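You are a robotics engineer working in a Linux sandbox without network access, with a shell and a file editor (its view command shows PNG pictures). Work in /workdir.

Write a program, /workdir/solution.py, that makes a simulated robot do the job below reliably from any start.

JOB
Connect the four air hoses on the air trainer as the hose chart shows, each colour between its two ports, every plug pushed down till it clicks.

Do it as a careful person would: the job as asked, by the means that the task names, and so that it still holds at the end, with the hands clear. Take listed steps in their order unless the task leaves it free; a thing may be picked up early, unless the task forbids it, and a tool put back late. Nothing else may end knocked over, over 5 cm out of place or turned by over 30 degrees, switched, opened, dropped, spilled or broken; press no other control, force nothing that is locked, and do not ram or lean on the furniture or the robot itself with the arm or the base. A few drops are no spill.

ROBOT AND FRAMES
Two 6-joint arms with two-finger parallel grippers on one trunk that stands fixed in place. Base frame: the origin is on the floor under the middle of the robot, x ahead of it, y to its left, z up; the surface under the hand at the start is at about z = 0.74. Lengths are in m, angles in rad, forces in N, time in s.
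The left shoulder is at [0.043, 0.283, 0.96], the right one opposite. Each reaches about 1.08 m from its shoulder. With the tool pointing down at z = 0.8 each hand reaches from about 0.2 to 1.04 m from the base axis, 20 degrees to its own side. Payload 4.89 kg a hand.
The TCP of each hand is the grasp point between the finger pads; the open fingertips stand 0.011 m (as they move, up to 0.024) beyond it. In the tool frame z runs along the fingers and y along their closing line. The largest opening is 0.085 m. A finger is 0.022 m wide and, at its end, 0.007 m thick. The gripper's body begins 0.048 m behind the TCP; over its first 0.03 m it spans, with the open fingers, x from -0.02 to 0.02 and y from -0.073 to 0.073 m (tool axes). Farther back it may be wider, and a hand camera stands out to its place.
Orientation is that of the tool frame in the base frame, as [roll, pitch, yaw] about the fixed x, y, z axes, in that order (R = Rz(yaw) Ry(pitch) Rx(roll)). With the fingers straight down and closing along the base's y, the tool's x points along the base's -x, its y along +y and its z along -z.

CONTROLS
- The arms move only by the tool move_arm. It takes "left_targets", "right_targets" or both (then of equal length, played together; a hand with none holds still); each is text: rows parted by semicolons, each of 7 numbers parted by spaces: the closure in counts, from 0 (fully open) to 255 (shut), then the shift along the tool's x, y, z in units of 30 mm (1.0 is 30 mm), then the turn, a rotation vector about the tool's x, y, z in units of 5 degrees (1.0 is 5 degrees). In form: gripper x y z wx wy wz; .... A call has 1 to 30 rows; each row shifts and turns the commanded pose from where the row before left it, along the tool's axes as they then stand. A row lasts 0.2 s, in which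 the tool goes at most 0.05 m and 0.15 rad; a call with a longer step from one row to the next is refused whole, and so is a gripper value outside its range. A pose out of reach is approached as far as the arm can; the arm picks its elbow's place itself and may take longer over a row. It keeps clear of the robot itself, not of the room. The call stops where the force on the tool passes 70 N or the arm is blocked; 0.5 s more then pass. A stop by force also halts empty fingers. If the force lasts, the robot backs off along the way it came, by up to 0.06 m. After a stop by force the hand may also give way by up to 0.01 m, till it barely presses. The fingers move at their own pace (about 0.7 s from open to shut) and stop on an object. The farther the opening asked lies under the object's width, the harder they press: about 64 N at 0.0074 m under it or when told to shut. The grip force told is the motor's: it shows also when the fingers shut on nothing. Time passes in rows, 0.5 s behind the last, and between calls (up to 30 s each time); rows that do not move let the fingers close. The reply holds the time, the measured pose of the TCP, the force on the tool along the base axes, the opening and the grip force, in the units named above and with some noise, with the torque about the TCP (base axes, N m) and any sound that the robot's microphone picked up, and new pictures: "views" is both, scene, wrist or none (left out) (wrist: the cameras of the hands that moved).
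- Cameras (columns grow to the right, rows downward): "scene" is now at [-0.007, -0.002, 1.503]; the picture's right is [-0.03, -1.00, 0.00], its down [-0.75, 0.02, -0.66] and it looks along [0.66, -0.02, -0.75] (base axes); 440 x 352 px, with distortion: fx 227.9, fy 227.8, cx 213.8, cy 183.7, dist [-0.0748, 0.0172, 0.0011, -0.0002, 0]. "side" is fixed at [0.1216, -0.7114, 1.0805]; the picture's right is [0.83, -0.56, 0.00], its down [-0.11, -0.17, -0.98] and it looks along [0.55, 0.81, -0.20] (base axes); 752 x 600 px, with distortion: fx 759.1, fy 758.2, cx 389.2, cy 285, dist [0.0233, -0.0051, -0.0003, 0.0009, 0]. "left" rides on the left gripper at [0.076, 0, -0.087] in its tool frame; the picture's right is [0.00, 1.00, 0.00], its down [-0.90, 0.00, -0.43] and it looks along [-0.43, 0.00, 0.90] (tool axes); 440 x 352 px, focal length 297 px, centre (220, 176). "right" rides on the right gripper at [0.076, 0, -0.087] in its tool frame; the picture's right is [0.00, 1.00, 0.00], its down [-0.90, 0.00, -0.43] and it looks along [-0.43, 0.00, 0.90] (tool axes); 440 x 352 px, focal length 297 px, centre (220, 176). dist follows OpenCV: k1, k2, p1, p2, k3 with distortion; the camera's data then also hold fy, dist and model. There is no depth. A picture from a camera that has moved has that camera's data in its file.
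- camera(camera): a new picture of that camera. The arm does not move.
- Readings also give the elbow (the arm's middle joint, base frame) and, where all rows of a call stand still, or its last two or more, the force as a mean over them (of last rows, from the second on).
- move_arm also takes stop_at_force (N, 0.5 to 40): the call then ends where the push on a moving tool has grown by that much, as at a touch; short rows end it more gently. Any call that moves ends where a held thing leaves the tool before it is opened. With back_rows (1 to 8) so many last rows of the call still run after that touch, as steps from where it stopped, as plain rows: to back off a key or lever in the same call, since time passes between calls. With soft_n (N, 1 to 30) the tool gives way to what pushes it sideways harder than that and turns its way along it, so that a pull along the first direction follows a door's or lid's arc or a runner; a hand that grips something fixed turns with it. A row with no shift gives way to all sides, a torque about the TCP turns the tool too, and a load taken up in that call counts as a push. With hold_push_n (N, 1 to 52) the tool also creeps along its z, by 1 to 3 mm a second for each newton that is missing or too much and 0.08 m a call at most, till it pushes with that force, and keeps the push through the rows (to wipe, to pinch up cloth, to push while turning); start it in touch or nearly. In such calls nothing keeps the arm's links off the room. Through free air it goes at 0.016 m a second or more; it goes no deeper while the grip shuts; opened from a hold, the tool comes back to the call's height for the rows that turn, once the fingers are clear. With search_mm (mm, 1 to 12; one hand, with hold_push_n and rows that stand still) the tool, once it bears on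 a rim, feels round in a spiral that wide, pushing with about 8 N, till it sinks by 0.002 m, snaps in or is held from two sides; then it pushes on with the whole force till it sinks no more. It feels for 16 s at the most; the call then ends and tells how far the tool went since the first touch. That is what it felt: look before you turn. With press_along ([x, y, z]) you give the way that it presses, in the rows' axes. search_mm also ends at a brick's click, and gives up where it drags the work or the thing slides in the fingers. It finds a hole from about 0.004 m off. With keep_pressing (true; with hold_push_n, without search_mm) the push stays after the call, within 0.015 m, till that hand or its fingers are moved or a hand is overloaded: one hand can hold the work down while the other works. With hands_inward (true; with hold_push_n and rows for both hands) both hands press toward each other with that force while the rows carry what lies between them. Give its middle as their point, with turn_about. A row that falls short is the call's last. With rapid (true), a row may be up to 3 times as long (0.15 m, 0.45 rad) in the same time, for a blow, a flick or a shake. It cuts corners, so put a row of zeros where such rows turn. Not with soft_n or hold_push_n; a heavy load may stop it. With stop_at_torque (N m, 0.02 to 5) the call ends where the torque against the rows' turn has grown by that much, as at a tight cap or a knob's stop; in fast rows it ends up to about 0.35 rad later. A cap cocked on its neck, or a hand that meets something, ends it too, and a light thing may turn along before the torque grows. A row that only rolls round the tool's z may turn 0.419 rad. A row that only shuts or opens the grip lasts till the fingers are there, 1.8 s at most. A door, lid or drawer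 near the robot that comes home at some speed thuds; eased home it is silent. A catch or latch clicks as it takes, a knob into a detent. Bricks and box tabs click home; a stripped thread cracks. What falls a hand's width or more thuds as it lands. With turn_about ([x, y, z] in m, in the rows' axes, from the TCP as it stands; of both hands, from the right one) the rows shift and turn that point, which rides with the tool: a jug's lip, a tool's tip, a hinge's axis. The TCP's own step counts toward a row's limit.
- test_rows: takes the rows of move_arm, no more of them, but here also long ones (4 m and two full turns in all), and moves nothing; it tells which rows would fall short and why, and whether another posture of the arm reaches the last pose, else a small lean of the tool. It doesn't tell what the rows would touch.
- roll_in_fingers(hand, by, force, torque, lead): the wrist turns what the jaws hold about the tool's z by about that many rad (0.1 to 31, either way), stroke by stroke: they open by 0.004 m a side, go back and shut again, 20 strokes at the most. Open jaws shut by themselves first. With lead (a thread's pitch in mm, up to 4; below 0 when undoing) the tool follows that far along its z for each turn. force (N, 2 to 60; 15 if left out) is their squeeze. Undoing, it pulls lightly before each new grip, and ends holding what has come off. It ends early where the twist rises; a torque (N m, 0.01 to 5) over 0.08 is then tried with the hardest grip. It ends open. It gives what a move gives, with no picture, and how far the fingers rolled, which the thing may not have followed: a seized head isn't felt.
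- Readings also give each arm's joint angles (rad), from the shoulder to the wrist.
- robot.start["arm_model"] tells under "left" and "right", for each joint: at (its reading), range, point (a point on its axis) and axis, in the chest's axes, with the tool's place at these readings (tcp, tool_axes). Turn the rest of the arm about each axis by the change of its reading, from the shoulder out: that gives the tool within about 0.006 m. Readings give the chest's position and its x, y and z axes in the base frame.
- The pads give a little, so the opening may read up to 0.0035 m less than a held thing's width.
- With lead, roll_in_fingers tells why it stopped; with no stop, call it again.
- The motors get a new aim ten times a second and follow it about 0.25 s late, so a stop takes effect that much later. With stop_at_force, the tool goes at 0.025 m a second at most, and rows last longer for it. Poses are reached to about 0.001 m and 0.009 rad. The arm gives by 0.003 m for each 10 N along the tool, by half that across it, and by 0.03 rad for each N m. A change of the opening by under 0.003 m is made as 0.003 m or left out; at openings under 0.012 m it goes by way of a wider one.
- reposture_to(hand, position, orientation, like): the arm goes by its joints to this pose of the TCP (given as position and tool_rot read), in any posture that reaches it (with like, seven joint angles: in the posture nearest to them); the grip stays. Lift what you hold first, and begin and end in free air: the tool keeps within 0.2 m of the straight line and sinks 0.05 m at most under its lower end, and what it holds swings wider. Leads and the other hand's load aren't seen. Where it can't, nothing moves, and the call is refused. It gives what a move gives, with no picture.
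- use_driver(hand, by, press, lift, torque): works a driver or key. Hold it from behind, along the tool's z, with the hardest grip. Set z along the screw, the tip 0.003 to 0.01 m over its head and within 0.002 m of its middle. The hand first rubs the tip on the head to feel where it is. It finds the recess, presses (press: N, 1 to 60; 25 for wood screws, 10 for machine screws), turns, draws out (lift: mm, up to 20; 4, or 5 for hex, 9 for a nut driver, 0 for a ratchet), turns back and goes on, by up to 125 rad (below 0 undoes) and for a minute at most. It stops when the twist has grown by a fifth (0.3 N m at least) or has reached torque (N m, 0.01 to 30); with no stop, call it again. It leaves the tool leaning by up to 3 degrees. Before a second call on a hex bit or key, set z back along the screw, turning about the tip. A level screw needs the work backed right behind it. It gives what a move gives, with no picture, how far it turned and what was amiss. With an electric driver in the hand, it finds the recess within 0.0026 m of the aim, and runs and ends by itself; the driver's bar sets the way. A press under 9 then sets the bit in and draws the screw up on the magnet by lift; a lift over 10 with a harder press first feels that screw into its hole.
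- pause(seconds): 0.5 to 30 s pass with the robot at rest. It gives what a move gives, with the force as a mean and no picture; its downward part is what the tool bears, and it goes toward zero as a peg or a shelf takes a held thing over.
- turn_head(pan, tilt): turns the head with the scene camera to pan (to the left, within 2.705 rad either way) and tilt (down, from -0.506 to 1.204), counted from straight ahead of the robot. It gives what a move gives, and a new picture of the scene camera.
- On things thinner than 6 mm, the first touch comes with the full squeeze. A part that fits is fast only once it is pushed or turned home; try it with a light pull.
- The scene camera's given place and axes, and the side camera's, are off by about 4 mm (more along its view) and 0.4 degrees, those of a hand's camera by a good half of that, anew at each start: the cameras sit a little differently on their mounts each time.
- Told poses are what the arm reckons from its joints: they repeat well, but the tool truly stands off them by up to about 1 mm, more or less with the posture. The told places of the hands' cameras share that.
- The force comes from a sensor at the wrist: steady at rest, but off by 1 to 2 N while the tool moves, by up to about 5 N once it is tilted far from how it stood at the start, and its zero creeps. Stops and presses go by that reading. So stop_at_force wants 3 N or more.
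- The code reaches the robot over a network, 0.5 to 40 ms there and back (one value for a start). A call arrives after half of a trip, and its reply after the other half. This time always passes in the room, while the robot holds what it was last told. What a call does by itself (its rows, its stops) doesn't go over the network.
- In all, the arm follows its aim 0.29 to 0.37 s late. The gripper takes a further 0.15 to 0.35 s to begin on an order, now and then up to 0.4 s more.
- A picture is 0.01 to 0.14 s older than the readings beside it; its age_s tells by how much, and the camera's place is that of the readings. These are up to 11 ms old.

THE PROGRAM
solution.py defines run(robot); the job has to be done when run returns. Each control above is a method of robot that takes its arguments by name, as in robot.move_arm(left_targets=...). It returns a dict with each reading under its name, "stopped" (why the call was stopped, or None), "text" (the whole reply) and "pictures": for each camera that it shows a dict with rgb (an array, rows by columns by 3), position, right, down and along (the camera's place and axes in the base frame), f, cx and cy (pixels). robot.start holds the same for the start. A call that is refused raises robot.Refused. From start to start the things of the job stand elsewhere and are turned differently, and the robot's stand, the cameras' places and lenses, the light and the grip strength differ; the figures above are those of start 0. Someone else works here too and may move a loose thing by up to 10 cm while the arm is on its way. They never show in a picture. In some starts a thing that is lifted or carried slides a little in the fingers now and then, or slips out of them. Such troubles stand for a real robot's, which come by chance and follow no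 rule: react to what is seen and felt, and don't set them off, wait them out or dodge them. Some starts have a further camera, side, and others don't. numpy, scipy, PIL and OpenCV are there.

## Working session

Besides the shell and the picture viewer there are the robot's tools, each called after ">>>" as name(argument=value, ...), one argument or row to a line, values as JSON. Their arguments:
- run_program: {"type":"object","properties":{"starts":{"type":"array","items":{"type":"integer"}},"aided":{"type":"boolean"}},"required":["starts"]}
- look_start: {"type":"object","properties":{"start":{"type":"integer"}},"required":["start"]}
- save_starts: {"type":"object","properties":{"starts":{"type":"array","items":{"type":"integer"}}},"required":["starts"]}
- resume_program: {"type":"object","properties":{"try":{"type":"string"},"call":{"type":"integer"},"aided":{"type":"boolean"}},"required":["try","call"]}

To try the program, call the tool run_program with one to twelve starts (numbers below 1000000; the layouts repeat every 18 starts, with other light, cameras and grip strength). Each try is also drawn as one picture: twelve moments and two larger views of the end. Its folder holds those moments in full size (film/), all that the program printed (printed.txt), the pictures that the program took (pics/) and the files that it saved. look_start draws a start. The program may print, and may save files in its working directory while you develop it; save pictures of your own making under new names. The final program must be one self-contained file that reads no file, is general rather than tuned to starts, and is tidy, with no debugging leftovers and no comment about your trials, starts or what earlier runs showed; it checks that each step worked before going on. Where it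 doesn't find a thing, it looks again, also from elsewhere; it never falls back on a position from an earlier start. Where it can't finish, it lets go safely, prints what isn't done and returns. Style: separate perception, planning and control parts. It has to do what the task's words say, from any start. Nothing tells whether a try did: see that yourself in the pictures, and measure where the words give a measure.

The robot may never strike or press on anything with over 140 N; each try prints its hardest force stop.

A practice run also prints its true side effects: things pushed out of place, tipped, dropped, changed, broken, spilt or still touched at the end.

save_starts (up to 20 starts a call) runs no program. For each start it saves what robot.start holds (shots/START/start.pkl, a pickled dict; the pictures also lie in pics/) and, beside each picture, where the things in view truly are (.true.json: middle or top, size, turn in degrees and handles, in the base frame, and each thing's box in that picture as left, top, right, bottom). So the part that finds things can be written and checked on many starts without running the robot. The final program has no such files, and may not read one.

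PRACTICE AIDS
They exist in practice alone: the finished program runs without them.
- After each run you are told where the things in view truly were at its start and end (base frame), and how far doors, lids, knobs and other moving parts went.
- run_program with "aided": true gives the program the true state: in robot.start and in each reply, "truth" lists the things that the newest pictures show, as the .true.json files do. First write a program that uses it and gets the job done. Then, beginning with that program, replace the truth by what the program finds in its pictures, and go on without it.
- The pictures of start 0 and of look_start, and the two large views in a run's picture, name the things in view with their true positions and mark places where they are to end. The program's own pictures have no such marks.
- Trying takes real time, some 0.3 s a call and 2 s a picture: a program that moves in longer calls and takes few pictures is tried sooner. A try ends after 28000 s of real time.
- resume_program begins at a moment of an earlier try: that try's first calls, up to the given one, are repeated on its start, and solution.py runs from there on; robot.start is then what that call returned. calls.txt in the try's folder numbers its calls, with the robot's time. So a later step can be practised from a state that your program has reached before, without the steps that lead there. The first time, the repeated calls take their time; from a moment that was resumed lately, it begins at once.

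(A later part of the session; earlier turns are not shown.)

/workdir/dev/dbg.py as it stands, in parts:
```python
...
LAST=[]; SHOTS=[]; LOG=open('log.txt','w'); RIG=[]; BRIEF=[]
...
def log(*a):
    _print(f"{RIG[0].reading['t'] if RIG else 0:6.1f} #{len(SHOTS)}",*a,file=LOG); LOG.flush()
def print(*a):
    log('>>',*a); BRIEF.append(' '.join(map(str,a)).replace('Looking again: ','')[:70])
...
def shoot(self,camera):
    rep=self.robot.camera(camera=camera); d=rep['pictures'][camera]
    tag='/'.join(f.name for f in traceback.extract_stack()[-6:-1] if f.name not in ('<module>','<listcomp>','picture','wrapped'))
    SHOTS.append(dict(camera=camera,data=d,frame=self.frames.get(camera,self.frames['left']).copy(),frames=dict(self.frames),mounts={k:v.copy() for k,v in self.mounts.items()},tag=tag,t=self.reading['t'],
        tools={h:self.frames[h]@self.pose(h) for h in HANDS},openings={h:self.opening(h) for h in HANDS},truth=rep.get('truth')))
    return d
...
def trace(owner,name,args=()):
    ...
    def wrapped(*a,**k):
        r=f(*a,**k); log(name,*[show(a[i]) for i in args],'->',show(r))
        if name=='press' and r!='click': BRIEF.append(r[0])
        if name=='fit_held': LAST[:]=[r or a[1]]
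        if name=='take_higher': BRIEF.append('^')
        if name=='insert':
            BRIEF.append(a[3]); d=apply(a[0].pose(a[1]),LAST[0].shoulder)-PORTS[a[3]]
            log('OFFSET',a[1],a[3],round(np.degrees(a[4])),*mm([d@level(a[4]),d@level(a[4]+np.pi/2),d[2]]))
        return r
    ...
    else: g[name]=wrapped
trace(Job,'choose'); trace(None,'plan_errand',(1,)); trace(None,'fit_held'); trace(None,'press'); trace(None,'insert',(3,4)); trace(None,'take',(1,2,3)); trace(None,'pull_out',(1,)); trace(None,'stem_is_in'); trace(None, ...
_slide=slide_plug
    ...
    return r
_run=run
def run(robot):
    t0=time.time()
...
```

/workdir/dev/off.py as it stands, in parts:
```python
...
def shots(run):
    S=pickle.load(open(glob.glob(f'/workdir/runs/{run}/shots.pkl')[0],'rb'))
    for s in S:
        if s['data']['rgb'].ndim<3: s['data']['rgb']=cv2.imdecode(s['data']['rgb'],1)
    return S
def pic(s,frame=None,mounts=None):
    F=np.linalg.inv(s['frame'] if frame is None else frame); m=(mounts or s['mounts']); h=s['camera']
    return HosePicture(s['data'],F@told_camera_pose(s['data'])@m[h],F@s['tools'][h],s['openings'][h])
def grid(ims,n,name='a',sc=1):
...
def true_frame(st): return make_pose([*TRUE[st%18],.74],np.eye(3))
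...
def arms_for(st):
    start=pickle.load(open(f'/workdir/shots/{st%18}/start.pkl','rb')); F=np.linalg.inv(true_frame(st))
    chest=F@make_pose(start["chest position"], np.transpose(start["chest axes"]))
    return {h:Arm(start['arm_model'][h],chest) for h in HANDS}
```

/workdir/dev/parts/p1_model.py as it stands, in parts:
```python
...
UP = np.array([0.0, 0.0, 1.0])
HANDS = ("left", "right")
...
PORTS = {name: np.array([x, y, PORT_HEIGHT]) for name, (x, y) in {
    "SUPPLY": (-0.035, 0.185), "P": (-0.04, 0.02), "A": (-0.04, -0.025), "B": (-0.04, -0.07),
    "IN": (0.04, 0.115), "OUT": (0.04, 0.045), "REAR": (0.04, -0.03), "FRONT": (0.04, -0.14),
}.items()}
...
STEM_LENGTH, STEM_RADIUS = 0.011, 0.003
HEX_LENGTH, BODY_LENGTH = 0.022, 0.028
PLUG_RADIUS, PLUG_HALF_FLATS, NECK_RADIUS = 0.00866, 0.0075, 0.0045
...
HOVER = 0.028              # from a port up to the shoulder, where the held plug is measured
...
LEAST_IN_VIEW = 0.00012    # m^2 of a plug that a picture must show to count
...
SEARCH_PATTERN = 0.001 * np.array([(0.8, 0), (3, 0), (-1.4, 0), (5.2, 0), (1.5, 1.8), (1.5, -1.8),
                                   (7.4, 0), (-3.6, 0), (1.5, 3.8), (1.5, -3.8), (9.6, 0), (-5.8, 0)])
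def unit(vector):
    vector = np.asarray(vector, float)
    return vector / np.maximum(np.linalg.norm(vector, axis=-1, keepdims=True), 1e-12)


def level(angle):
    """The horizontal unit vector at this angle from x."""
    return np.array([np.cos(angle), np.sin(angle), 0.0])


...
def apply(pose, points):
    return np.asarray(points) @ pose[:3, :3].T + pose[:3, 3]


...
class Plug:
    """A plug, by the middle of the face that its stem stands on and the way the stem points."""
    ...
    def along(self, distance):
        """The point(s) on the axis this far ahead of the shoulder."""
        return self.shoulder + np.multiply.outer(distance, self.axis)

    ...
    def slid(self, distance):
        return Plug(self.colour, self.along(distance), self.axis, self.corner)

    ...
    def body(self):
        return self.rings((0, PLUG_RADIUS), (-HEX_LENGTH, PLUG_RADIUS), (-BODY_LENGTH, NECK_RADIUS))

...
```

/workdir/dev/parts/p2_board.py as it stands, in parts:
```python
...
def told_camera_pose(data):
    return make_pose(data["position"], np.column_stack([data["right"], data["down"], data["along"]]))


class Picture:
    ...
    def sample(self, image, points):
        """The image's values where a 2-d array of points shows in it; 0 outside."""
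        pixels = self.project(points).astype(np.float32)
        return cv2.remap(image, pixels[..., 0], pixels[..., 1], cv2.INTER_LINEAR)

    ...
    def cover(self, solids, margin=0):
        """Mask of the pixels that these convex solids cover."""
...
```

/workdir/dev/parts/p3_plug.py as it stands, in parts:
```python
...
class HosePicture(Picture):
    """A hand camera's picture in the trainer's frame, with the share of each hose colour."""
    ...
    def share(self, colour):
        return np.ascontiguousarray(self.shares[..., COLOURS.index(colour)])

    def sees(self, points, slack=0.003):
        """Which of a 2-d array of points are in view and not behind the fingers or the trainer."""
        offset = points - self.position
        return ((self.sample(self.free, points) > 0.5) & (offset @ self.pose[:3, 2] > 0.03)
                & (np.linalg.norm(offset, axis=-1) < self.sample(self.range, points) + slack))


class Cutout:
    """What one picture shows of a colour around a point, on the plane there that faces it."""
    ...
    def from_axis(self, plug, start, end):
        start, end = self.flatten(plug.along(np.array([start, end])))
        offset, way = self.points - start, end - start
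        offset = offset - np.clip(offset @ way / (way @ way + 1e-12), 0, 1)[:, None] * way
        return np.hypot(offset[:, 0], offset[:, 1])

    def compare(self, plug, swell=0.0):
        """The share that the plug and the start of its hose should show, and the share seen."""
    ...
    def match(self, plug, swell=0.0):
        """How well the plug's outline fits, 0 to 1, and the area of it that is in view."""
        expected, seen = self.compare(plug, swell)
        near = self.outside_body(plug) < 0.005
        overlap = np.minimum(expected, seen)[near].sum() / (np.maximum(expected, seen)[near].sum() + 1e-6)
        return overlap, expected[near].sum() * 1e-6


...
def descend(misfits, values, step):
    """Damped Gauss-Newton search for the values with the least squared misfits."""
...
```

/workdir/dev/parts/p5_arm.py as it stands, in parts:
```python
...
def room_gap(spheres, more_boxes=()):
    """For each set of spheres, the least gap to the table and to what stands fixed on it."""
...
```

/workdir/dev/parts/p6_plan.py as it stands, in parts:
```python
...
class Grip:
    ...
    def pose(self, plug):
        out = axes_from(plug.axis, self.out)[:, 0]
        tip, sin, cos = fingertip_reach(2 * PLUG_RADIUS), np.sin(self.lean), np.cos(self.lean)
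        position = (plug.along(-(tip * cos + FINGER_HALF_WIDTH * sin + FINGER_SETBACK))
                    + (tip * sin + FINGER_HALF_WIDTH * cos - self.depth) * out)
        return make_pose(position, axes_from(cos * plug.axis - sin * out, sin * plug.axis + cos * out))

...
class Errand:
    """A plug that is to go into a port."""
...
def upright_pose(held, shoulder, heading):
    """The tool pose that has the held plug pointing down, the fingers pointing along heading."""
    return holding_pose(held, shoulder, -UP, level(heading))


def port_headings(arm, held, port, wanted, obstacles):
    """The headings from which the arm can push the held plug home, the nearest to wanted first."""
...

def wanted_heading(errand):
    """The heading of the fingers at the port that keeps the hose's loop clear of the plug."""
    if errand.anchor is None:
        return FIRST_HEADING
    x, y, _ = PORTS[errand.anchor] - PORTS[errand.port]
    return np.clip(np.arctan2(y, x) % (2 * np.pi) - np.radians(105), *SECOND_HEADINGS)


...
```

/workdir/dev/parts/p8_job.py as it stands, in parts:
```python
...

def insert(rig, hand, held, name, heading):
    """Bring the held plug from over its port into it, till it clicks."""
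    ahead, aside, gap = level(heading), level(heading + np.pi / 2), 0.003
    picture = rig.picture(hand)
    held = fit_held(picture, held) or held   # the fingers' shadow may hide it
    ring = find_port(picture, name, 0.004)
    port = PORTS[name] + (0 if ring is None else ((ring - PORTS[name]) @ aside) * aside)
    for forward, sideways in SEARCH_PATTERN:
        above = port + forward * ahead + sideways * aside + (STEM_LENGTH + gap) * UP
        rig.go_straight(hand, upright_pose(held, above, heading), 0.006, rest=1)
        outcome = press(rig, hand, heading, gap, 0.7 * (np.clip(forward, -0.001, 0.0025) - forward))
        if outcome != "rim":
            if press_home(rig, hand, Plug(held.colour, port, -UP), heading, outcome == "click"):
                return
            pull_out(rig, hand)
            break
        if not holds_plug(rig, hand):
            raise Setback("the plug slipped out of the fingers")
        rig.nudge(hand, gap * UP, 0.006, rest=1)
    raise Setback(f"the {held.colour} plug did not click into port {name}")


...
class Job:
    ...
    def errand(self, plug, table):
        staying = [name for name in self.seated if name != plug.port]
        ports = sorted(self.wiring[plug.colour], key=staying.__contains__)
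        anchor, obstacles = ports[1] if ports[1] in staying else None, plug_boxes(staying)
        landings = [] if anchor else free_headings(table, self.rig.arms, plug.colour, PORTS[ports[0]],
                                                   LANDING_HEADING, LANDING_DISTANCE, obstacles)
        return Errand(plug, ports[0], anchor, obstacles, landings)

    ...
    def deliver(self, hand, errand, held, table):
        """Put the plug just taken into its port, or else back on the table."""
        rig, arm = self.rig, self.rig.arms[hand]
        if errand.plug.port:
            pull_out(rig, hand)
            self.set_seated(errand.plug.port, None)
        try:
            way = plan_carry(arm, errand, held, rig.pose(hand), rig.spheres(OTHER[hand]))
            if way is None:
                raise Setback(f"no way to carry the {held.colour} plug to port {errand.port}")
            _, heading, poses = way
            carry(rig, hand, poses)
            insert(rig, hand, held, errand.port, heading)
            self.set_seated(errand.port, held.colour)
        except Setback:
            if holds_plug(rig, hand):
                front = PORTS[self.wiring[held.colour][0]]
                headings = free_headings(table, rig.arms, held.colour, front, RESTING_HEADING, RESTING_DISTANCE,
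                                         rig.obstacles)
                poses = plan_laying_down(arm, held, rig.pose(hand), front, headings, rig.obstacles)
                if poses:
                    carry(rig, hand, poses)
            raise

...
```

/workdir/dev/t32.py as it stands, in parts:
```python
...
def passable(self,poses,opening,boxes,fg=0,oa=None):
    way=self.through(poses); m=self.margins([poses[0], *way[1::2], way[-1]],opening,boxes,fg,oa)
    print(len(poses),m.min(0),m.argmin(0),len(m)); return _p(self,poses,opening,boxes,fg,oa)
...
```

View /workdir/view/a.png

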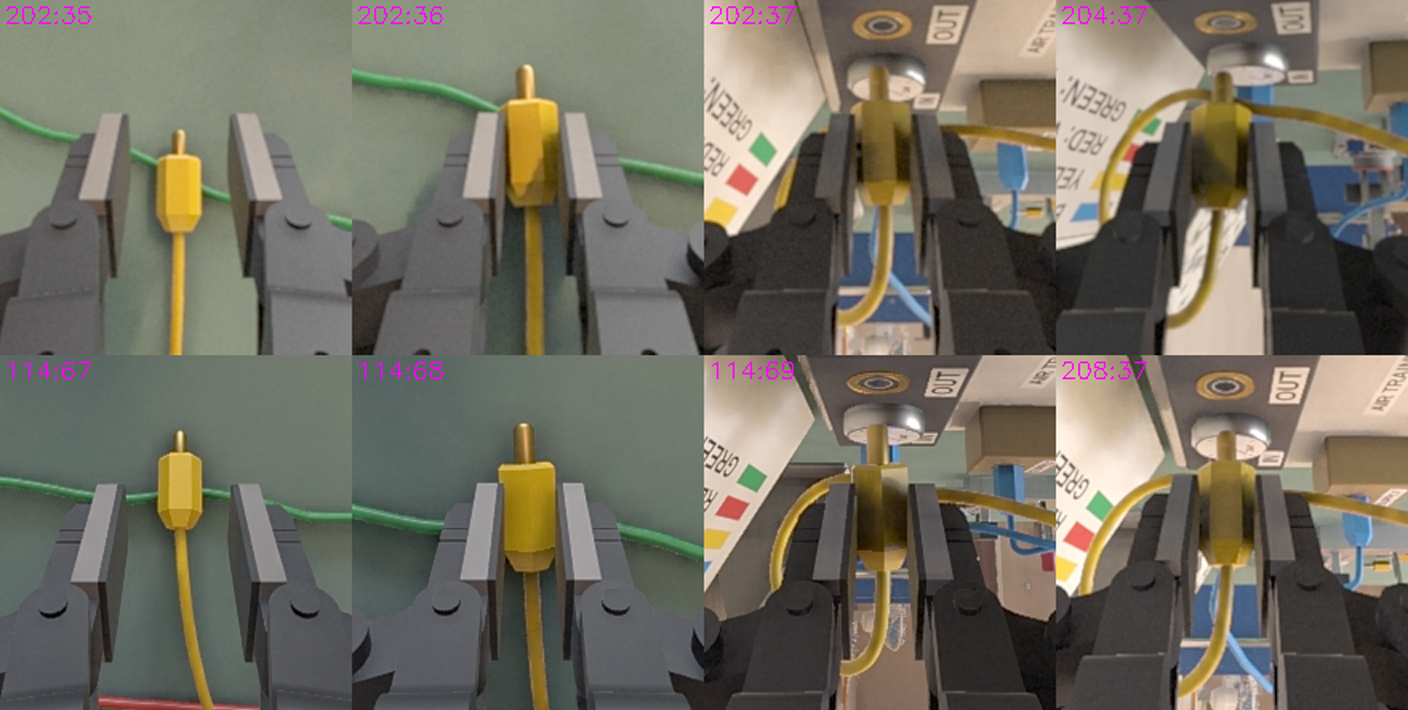

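```bash
cd /workdir/dev; cat > t35.py <<'EOF'
from off import *
import os
COL={'SUPPLY':'blue','IN':'blue','P':'yellow','OUT':'yellow','A':'red','REAR':'red','B':'green','FRONT':'green'}
def top_height(pictures,plug,R):
    cutouts=[Cutout(p,plug.colour,plug.along(-0.018)) for p in pictures]
    cutouts=[c for c in cutouts if c.match(plug)[1]>LEAST_IN_VIEW]
    masks=[c.from_axis(plug,-BODY_LENGTH,-HEX_LENGTH)<R for c in cutouts]
    def misfit(slide):
        return sum((np.subtract(*c.compare(plug.slid(slide)))[m]**2).sum() for c,m in zip(cutouts,masks))
    return -1000*min(np.arange(-0.008,0.004,0.00025),key=misfit)
res={R:[] for R in (0.008,0.01,0.012)}; runs=[]
for run in sorted(glob.glob('/workdir/runs/01[1235]_*')):
    run=os.path.basename(run); S=[s for s in shots(run) if 'check' in s['tag']][-4:]
    if not S: continue
    fr=lambda s: np.linalg.inv(s['frames'][s['camera']] if 'frames' in s else s['frame'])
    P=[HosePicture(s['data'],fr(s)@told_camera_pose(s['data'])@s['mounts'][s['camera']],fr(s)@s['tools'][s['camera']],s['openings'][s['camera']]) for s in S]
    runs.append(run)
    for R in res: res[R].append([top_height(P,Plug(COL[n],PORTS[n],-UP),R) for n in PORTS])
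for R,h in res.items():
    h=np.array(h); rel=np.hstack([h[:,:4]-np.median(h[:,:4],1)[:,None],h[:,4:]-np.median(h[:,4:],1)[:,None]])
    idx=np.argsort(-rel.ravel())[:9]
    print(R,'mean',h.mean(0).round(1),[f'{runs[i//8][:3]}_{runs[i//8][9:]} {list(PORTS)[i%8]} {rel.ravel()[i]:.1f}/{h.ravel()[i]:.1f}' for i in idx])
EOF
python3 t35.py
```

```text
0.008 mean [-0.4  0.8  1.8  0.6 -1.3 -1.1  0.8 -0.5] ['013_8 REAR 4.0/3.7', '015_8 REAR 3.4/3.0', '012_13 A 2.8/3.0', '015_213 REAR 2.3/1.5', '015_13 REAR 2.1/1.5', '015_114 REAR 2.1/0.7', '013_107 A 2.1/2.7', '012_15 REAR 2.1/0.7', '011_3 REAR 2.1/1.7']
0.01 mean [-0.5  0.7  1.8  0.5 -1.4 -1.1  0.8 -0.5] ['013_8 REAR 4.0/3.7', '015_8 REAR 3.4/3.0', '012_13 A 2.8/3.0', '015_114 REAR 2.5/1.0', '012_15 REAR 2.4/0.7', '013_107 A 2.3/2.7', '015_13 REAR 2.3/1.5', '015_213 REAR 2.3/1.5', '011_3 REAR 2.1/1.7']
0.012 mean [-0.5  0.7  1.8  0.5 -1.4 -1.1  0.8 -0.5] ['013_8 REAR 4.0/3.7', '015_8 REAR 3.4/3.0', '012_13 A 2.8/3.0', '012_15 REAR 2.5/0.7', '015_114 REAR 2.5/1.0', '013_107 A 2.3/2.7', '015_13 REAR 2.3/1.5', '015_213 REAR 2.3/1.5', '011_3 REAR 2.1/1.7']
```

```bash
cd /workdir/dev; cat > t35.py <<'EOF'
from off import *
import os
COL={'SUPPLY':'blue','IN':'blue','P':'yellow','OUT':'yellow','A':'red','REAR':'red','B':'green','FRONT':'green'}
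def top_height(pictures,plug,R):
    cutouts=[Cutout(p,plug.colour,plug.along(-0.018)) for p in pictures]
    cutouts=[c for c in cutouts if c.match(plug)[1]>LEAST_IN_VIEW]
    masks=[c.from_axis(plug,-BODY_LENGTH,-R[1])<R[0] for c in cutouts]
    def misfits(v,c0):
        q=Plug(plug.colour,plug.shoulder+v[0]*UP,-UP,level(c0+v[2]/0.01))
        return np.concatenate([np.subtract(*c.compare(q,v[1]*1000))[m] for c,m in zip(cutouts,masks)])
    fits=[(descend(lambda v:misfits(v,c0),np.zeros(3),0.00005),c0) for c0 in (0,np.pi/6)]
    return 1000*min(fits,key=lambda f:(misfits(*f)**2).sum())[0][0]
res={R:[] for R in ((0.011,0.024),(0.011,0.018),(0.011,0.014))}; runs=[]
for run in sorted(glob.glob('/workdir/runs/01[1235]_*')):
    run=os.path.basename(run); S=[s for s in shots(run) if 'check' in s['tag']][-4:]
    if not S: continue
    fr=lambda s: np.linalg.inv(s['frames'][s['camera']] if 'frames' in s else s['frame'])
    P=[HosePicture(s['data'],fr(s)@told_camera_pose(s['data'])@s['mounts'][s['camera']],fr(s)@s['tools'][s['camera']],s['openings'][s['camera']]) for s in S]
    runs.append(run)
    for R in res: res[R].append([top_height(P,Plug(COL[n],PORTS[n],-UP),R) for n in PORTS])
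for R,h in res.items():
    h=np.array(h); rel=np.hstack([h[:,:4]-np.median(h[:,:4],1)[:,None],h[:,4:]-np.median(h[:,4:],1)[:,None]])
    idx=np.argsort(-rel.ravel())[:9]
    print(R,'mean',h.mean(0).round(1),[f'{runs[i//8][:3]}_{runs[i//8][9:]} {list(PORTS)[i%8]} {rel.ravel()[i]:.1f}/{h.ravel()[i]:.1f}' for i in idx])
EOF
python3 t35.py
```

```text
(0.011, 0.024) mean [-0.3  0.7  0.6  0.7  0.2  0.4  0.4 -0.8] ['012_17 OUT 2.6/2.9', '011_2 P 2.5/3.1', '013_114 OUT 1.4/1.6', '015_114 OUT 1.2/1.6', '013_101 OUT 1.2/1.6', '015_13 REAR 1.2/0.8', '012_13 A 1.1/1.4', '013_8 REAR 1.1/0.9', '015_103 P 1.1/1.4']
(0.011, 0.018) mean [-0.1  1.   0.8  0.7  0.2  0.2  0.3 -0.9] ['012_17 OUT 2.6/2.8', '011_2 P 2.5/3.3', '015_114 OUT 1.5/1.6', '013_114 OUT 1.4/1.4', '012_13 A 1.3/1.8', '015_13 REAR 1.3/0.8', '015_103 REAR 1.1/0.9', '015_103 P 1.1/1.5', '015_210 IN 1.1/1.0']
(0.011, 0.014) mean [-0.   1.2  0.8  0.6  0.1  0.1  0.2 -0.9] ['011_2 P 2.6/3.4', '012_17 OUT 2.5/2.7', '013_114 OUT 2.3/2.0', '015_114 OUT 1.5/1.7', '012_13 A 1.2/1.8', '015_103 P 1.2/1.6', '015_8 IN 1.1/1.5', '015_103 REAR 1.1/0.6', '015_202 P 1.0/1.1']
```

```bash
cd /workdir/dev; cat > t38.py <<'EOF'
from off import *
import os
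for run in sorted(glob.glob('/workdir/runs/01[012]_*')):
    run=os.path.basename(run); S=[s for s in shots(run) if 'check' in s['tag']][-4:]
    if not S: continue
    F=true_frame(int(run.split('start')[1])); out={}
    for s in S:
        for t in s['truth'] or []:
            if t['name'].endswith('hose plug'):
                c=np.array(t['centre'])-F[:3,3]; n=min(PORTS,key=lambda n:np.linalg.norm((PORTS[n]-c)[:2])); out[n]=round(c[2]*1000-48.5,1)
    print(run,[float(out.get(n,np.nan)) for n in PORTS])
EOF
python3 t38.py
```

```text
010_start0 [0.5, 0.5, 0.5, 0.5, 0.5, 0.5, 0.5, 0.5]
010_start11 [0.5, 0.5, 0.5, 0.5, 0.5, 0.5, 0.5, 0.5]
010_start4 [0.5, 0.5, 0.5, 0.5, 0.5, 0.5, 0.5, 0.5]
011_start1 [0.5, 0.5, 0.5, 0.5, 0.5, 0.5, 0.5, 0.5]
011_start16 [0.5, 0.5, 0.5, 0.5, 0.5, 0.5, 0.5, 0.5]
011_start2 [0.5, 0.5, 0.5, 0.5, 0.5, 0.5, 0.5, 0.5]
011_start3 [0.5, 0.5, 0.5, 0.5, 0.5, 0.5, 0.5, 0.5]
011_start7 [0.5, 0.5, 0.5, 0.5, 0.5, 0.5, 0.5, 0.5]
011_start9 [0.5, 0.5, 0.5, 0.5, 0.5, 0.5, 0.5, 0.5]
012_start12 [0.5, 0.5, 0.5, 0.5, 0.5, 0.5, 0.5, 0.5]
012_start13 [0.5, 0.5, 0.5, 0.5, 0.5, 0.5, 0.5, 0.5]
012_start15 [0.5, 0.5, 0.5, 0.5, 0.5, 0.5, 0.5, 0.5]
012_start16 [0.5, 0.5, 0.5, 0.5, 0.5, 0.5, 0.5, 0.5]
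012_start17 [0.5, 0.5, 0.5, 0.5, 0.5, 2.5, 0.5, 0.5]
012_start8 [0.5, 0.5, 0.5, 0.5, 0.5, 0.5, 0.5, 0.5]
```

```bash
cd /workdir/dev; cat > t35.py <<'EOF'
from off import *
import os
COL={'SUPPLY':'blue','IN':'blue','P':'yellow','OUT':'yellow','A':'red','REAR':'red','B':'green','FRONT':'green'}
def at_foot(pictures,plug,r,z):
    ang=np.arange(72)*np.pi/36
    points=(plug.shoulder+z*UP+r*np.array([level(a) for a in ang]))[None]
    filled,views=np.ones(72),np.zeros(72)
    for p in pictures:
        own=p.cover([plug.body()],2).astype(np.float32)
        others=p.shares.sum(-1)-p.share(plug.colour)
        seen=(p.sees(points)&(p.sample(own,points)<0.5)&(p.sample(others,points)<0.3))[0]
        filled=np.where(seen,np.minimum(filled,p.sample(p.share(plug.colour),points)[0]),filled); views+=seen
    return (filled*(views>=2)).max(), (filled*(views>=3)).max()
res={R:[] for R in ((0.011,0.002),(0.013,0.002),(0.015,0.003))}; runs=[]
for run in sorted(glob.glob('/workdir/runs/01[1235]_*')):
    run=os.path.basename(run); S=[s for s in shots(run) if 'check' in s['tag']][-4:]
    if not S: continue
    fr=lambda s: np.linalg.inv(s['frames'][s['camera']] if 'frames' in s else s['frame'])
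    P=[HosePicture(s['data'],fr(s)@told_camera_pose(s['data'])@s['mounts'][s['camera']],fr(s)@s['tools'][s['camera']],s['openings'][s['camera']]) for s in S]
    runs.append(run)
    for R in res: res[R].append([at_foot(P,Plug(COL[n],PORTS[n],-UP),*R) for n in PORTS])
for R,h in res.items():
  for k in (0,1):
    rel=np.array(h)[...,k]
    idx=np.argsort(-rel.ravel())[:10]
    print(R,k,[f'{runs[i//8][:3]}_{runs[i//8][9:]} {list(PORTS)[i%8]} {rel.ravel()[i]:.2f}' for i in idx])
EOF
python3 t35.py
```

```text
(0.011, 0.002) 0 ['015_201 REAR 1.00', '015_200 REAR 1.00', '013_114 OUT 1.00', '013_113 REAR 0.89', '015_8 OUT 0.70', '015_13 REAR 0.68', '015_8 REAR 0.67', '015_114 OUT 0.66', '015_114 REAR 0.45', '012_12 REAR 0.43']
(0.011, 0.002) 1 ['011_1 SUPPLY 0.00', '011_1 P 0.00', '011_1 A 0.00', '011_1 B 0.00', '011_1 IN 0.00', '011_1 OUT 0.00', '011_1 REAR 0.00', '011_1 FRONT 0.00', '011_16 SUPPLY 0.00', '011_16 P 0.00']
(0.013, 0.002) 0 ['015_8 REAR 1.00', '015_213 REAR 1.00', '012_12 REAR 1.00', '011_9 REAR 1.00', '012_13 A 1.00', '013_17 REAR 1.00', '015_201 REAR 1.00', '015_200 REAR 1.00', '013_101 A 1.00', '012_15 REAR 1.00']
(0.013, 0.002) 1 ['012_15 REAR 0.04', '015_210 SUPPLY 0.00', '015_210 P 0.00', '015_210 A 0.00', '015_210 B 0.00', '015_210 IN 0.00', '015_210 OUT 0.00', '015_210 REAR 0.00', '015_210 FRONT 0.00', '015_208 SUPPLY 0.00']
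(0.015, 0.003) 0 ['015_8 REAR 1.00', '015_213 REAR 1.00', '011_9 REAR 1.00', '011_7 REAR 1.00', '012_12 REAR 1.00', '015_201 REAR 1.00', '015_201 OUT 1.00', '012_13 OUT 1.00', '013_114 OUT 1.00', '013_107 REAR 1.00']
(0.015, 0.003) 1 ['013_114 OUT 0.36', '012_13 A 0.14', '015_201 REAR 0.10', '012_17 OUT 0.09', '015_103 REAR 0.05', '015_200 REAR 0.02', '012_15 REAR 0.02', '015_210 SUPPLY 0.00', '015_210 P 0.00', '015_210 A 0.00']
```

```bash
cd /workdir/dev; python3 - <<'EOF'
def sub(path, old, new, count=1):
    s=open(path).read()
    assert s.count(old)>=1, (path, old)
    open(path,'w').write(s.replace(old,new,count))
sub('parts/p6_plan.py','''def wanted_heading(errand):''','''def plan_dip(arm, errand, held, start, heading):
    """Poses that bring the plug in low from behind its port, or None where there is no room.

    That lets a loop of its hose, which may have caught under its shoulder, slip up its side.
    """
    tips = PORTS[errand.port] + 0.004 * UP - np.outer(np.linspace(0.04, 0, 9), level(heading))
    poses = [start] + [upright_pose(held, tip + STEM_LENGTH * UP, heading) for tip in tips[[0, -1]]]
    clear = room_gap(np.insert(tips, 3, STEM_RADIUS, axis=1), errand.obstacles) > 0
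    return poses if clear and arm.passable(poses, 2 * PLUG_RADIUS, errand.obstacles) else None


def wanted_heading(errand):''')
sub('parts/p8_job.py','''def insert(rig, hand, held, name, heading):
    """Bring the held plug from over its port into it, till it clicks."""
    ahead, aside, gap = level(heading), level(heading + np.pi / 2), 0.003
''','''def insert(rig, hand, held, errand, heading):
    """Bring the held plug from over its port into it, till it clicks."""
    name, ahead, aside, gap = errand.port, level(heading), level(heading + np.pi / 2), 0.003
''')
sub('parts/p8_job.py','''    for forward, sideways in SEARCH_PATTERN:
''','''    dip = errand.anchor and plan_dip(rig.arms[hand], errand, held, rig.pose(hand), heading)
    if dip:
        carry(rig, hand, dip)
    for forward, sideways in SEARCH_PATTERN:
''')
sub('parts/p8_job.py','insert(rig, hand, held, errand.port, heading)','insert(rig, hand, held, errand, heading)')
s=open('dbg.py').read()
s=s.replace("BRIEF.append(a[3]); d=apply(a[0].pose(a[1]),LAST[0].shoulder)-PORTS[a[3]]","BRIEF.append(a[3].port); d=apply(a[0].pose(a[1]),LAST[0].shoulder)-PORTS[a[3].port]").replace("log('OFFSET',a[1],a[3],","log('OFFSET',a[1],a[3].port,").replace("trace(None,'insert',(3,4))","trace(None,'insert',(4,))")
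s=s.replace("_run=run\n","""_carry=carry
def carry(rig,hand,poses):
    _carry(rig,hand,poses)
    if traceback.extract_stack()[-2].name=='insert': log('dip'); rig.shoot(hand)
_run=run
""")
open('dbg.py','w').write(s)
EOF
sh b.sh; cat > t39.py <<'EOF'
from off import *
held=Plug('red',np.array([.005,0,.034]),unit([.67,0,.74]))
for st in (8,13,11):
  A=arms_for(st)
  for h in HANDS:
    for port,anchor,obs in (('IN','SUPPLY',['SUPPLY']),('OUT','P',['SUPPLY','IN','P']),('REAR','A',['SUPPLY','IN','P','OUT','A']),('FRONT','B',['SUPPLY','IN','P','OUT','A','REAR','B'])):
        e=Errand(held,port,anchor,[(PORTS[n]-[.01,.01,0],PORTS[n]+[.01,.01,.034]) for n in obs],[])
        hd=port_headings(A[h],held,PORTS[port],wanted_heading(e),e.obstacles)[0]
        print(st,h,port,round(np.degrees(hd)),plan_dip(A[h],e,held,upright_pose(held,PORTS[port]+HOVER*UP,hd),hd) is not None,end='; ')
    print()
EOF
python3 t39.py
```

```text
8 left IN 60 False; 8 left OUT 80 True; 8 left REAR 70 True; 8 left FRONT 50 True; 
8 right IN 60 False; 8 right OUT 90 True; 8 right REAR 70 True; 8 right FRONT 60 True; 
13 left IN 60 False; 13 left OUT 70 False; 13 left REAR 50 True; 13 left FRONT 20 True; 
13 right IN 60 False; 13 right OUT 90 True; 13 right REAR 70 True; 13 right FRONT 60 True; 
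11 left IN 60 False; 11 left OUT 60 True; 11 left REAR 50 True; 11 left FRONT 20 True; 
11 right IN 60 False; 11 right OUT 90 True; 11 right REAR 70 True; 11 right FRONT 60 True; 
```

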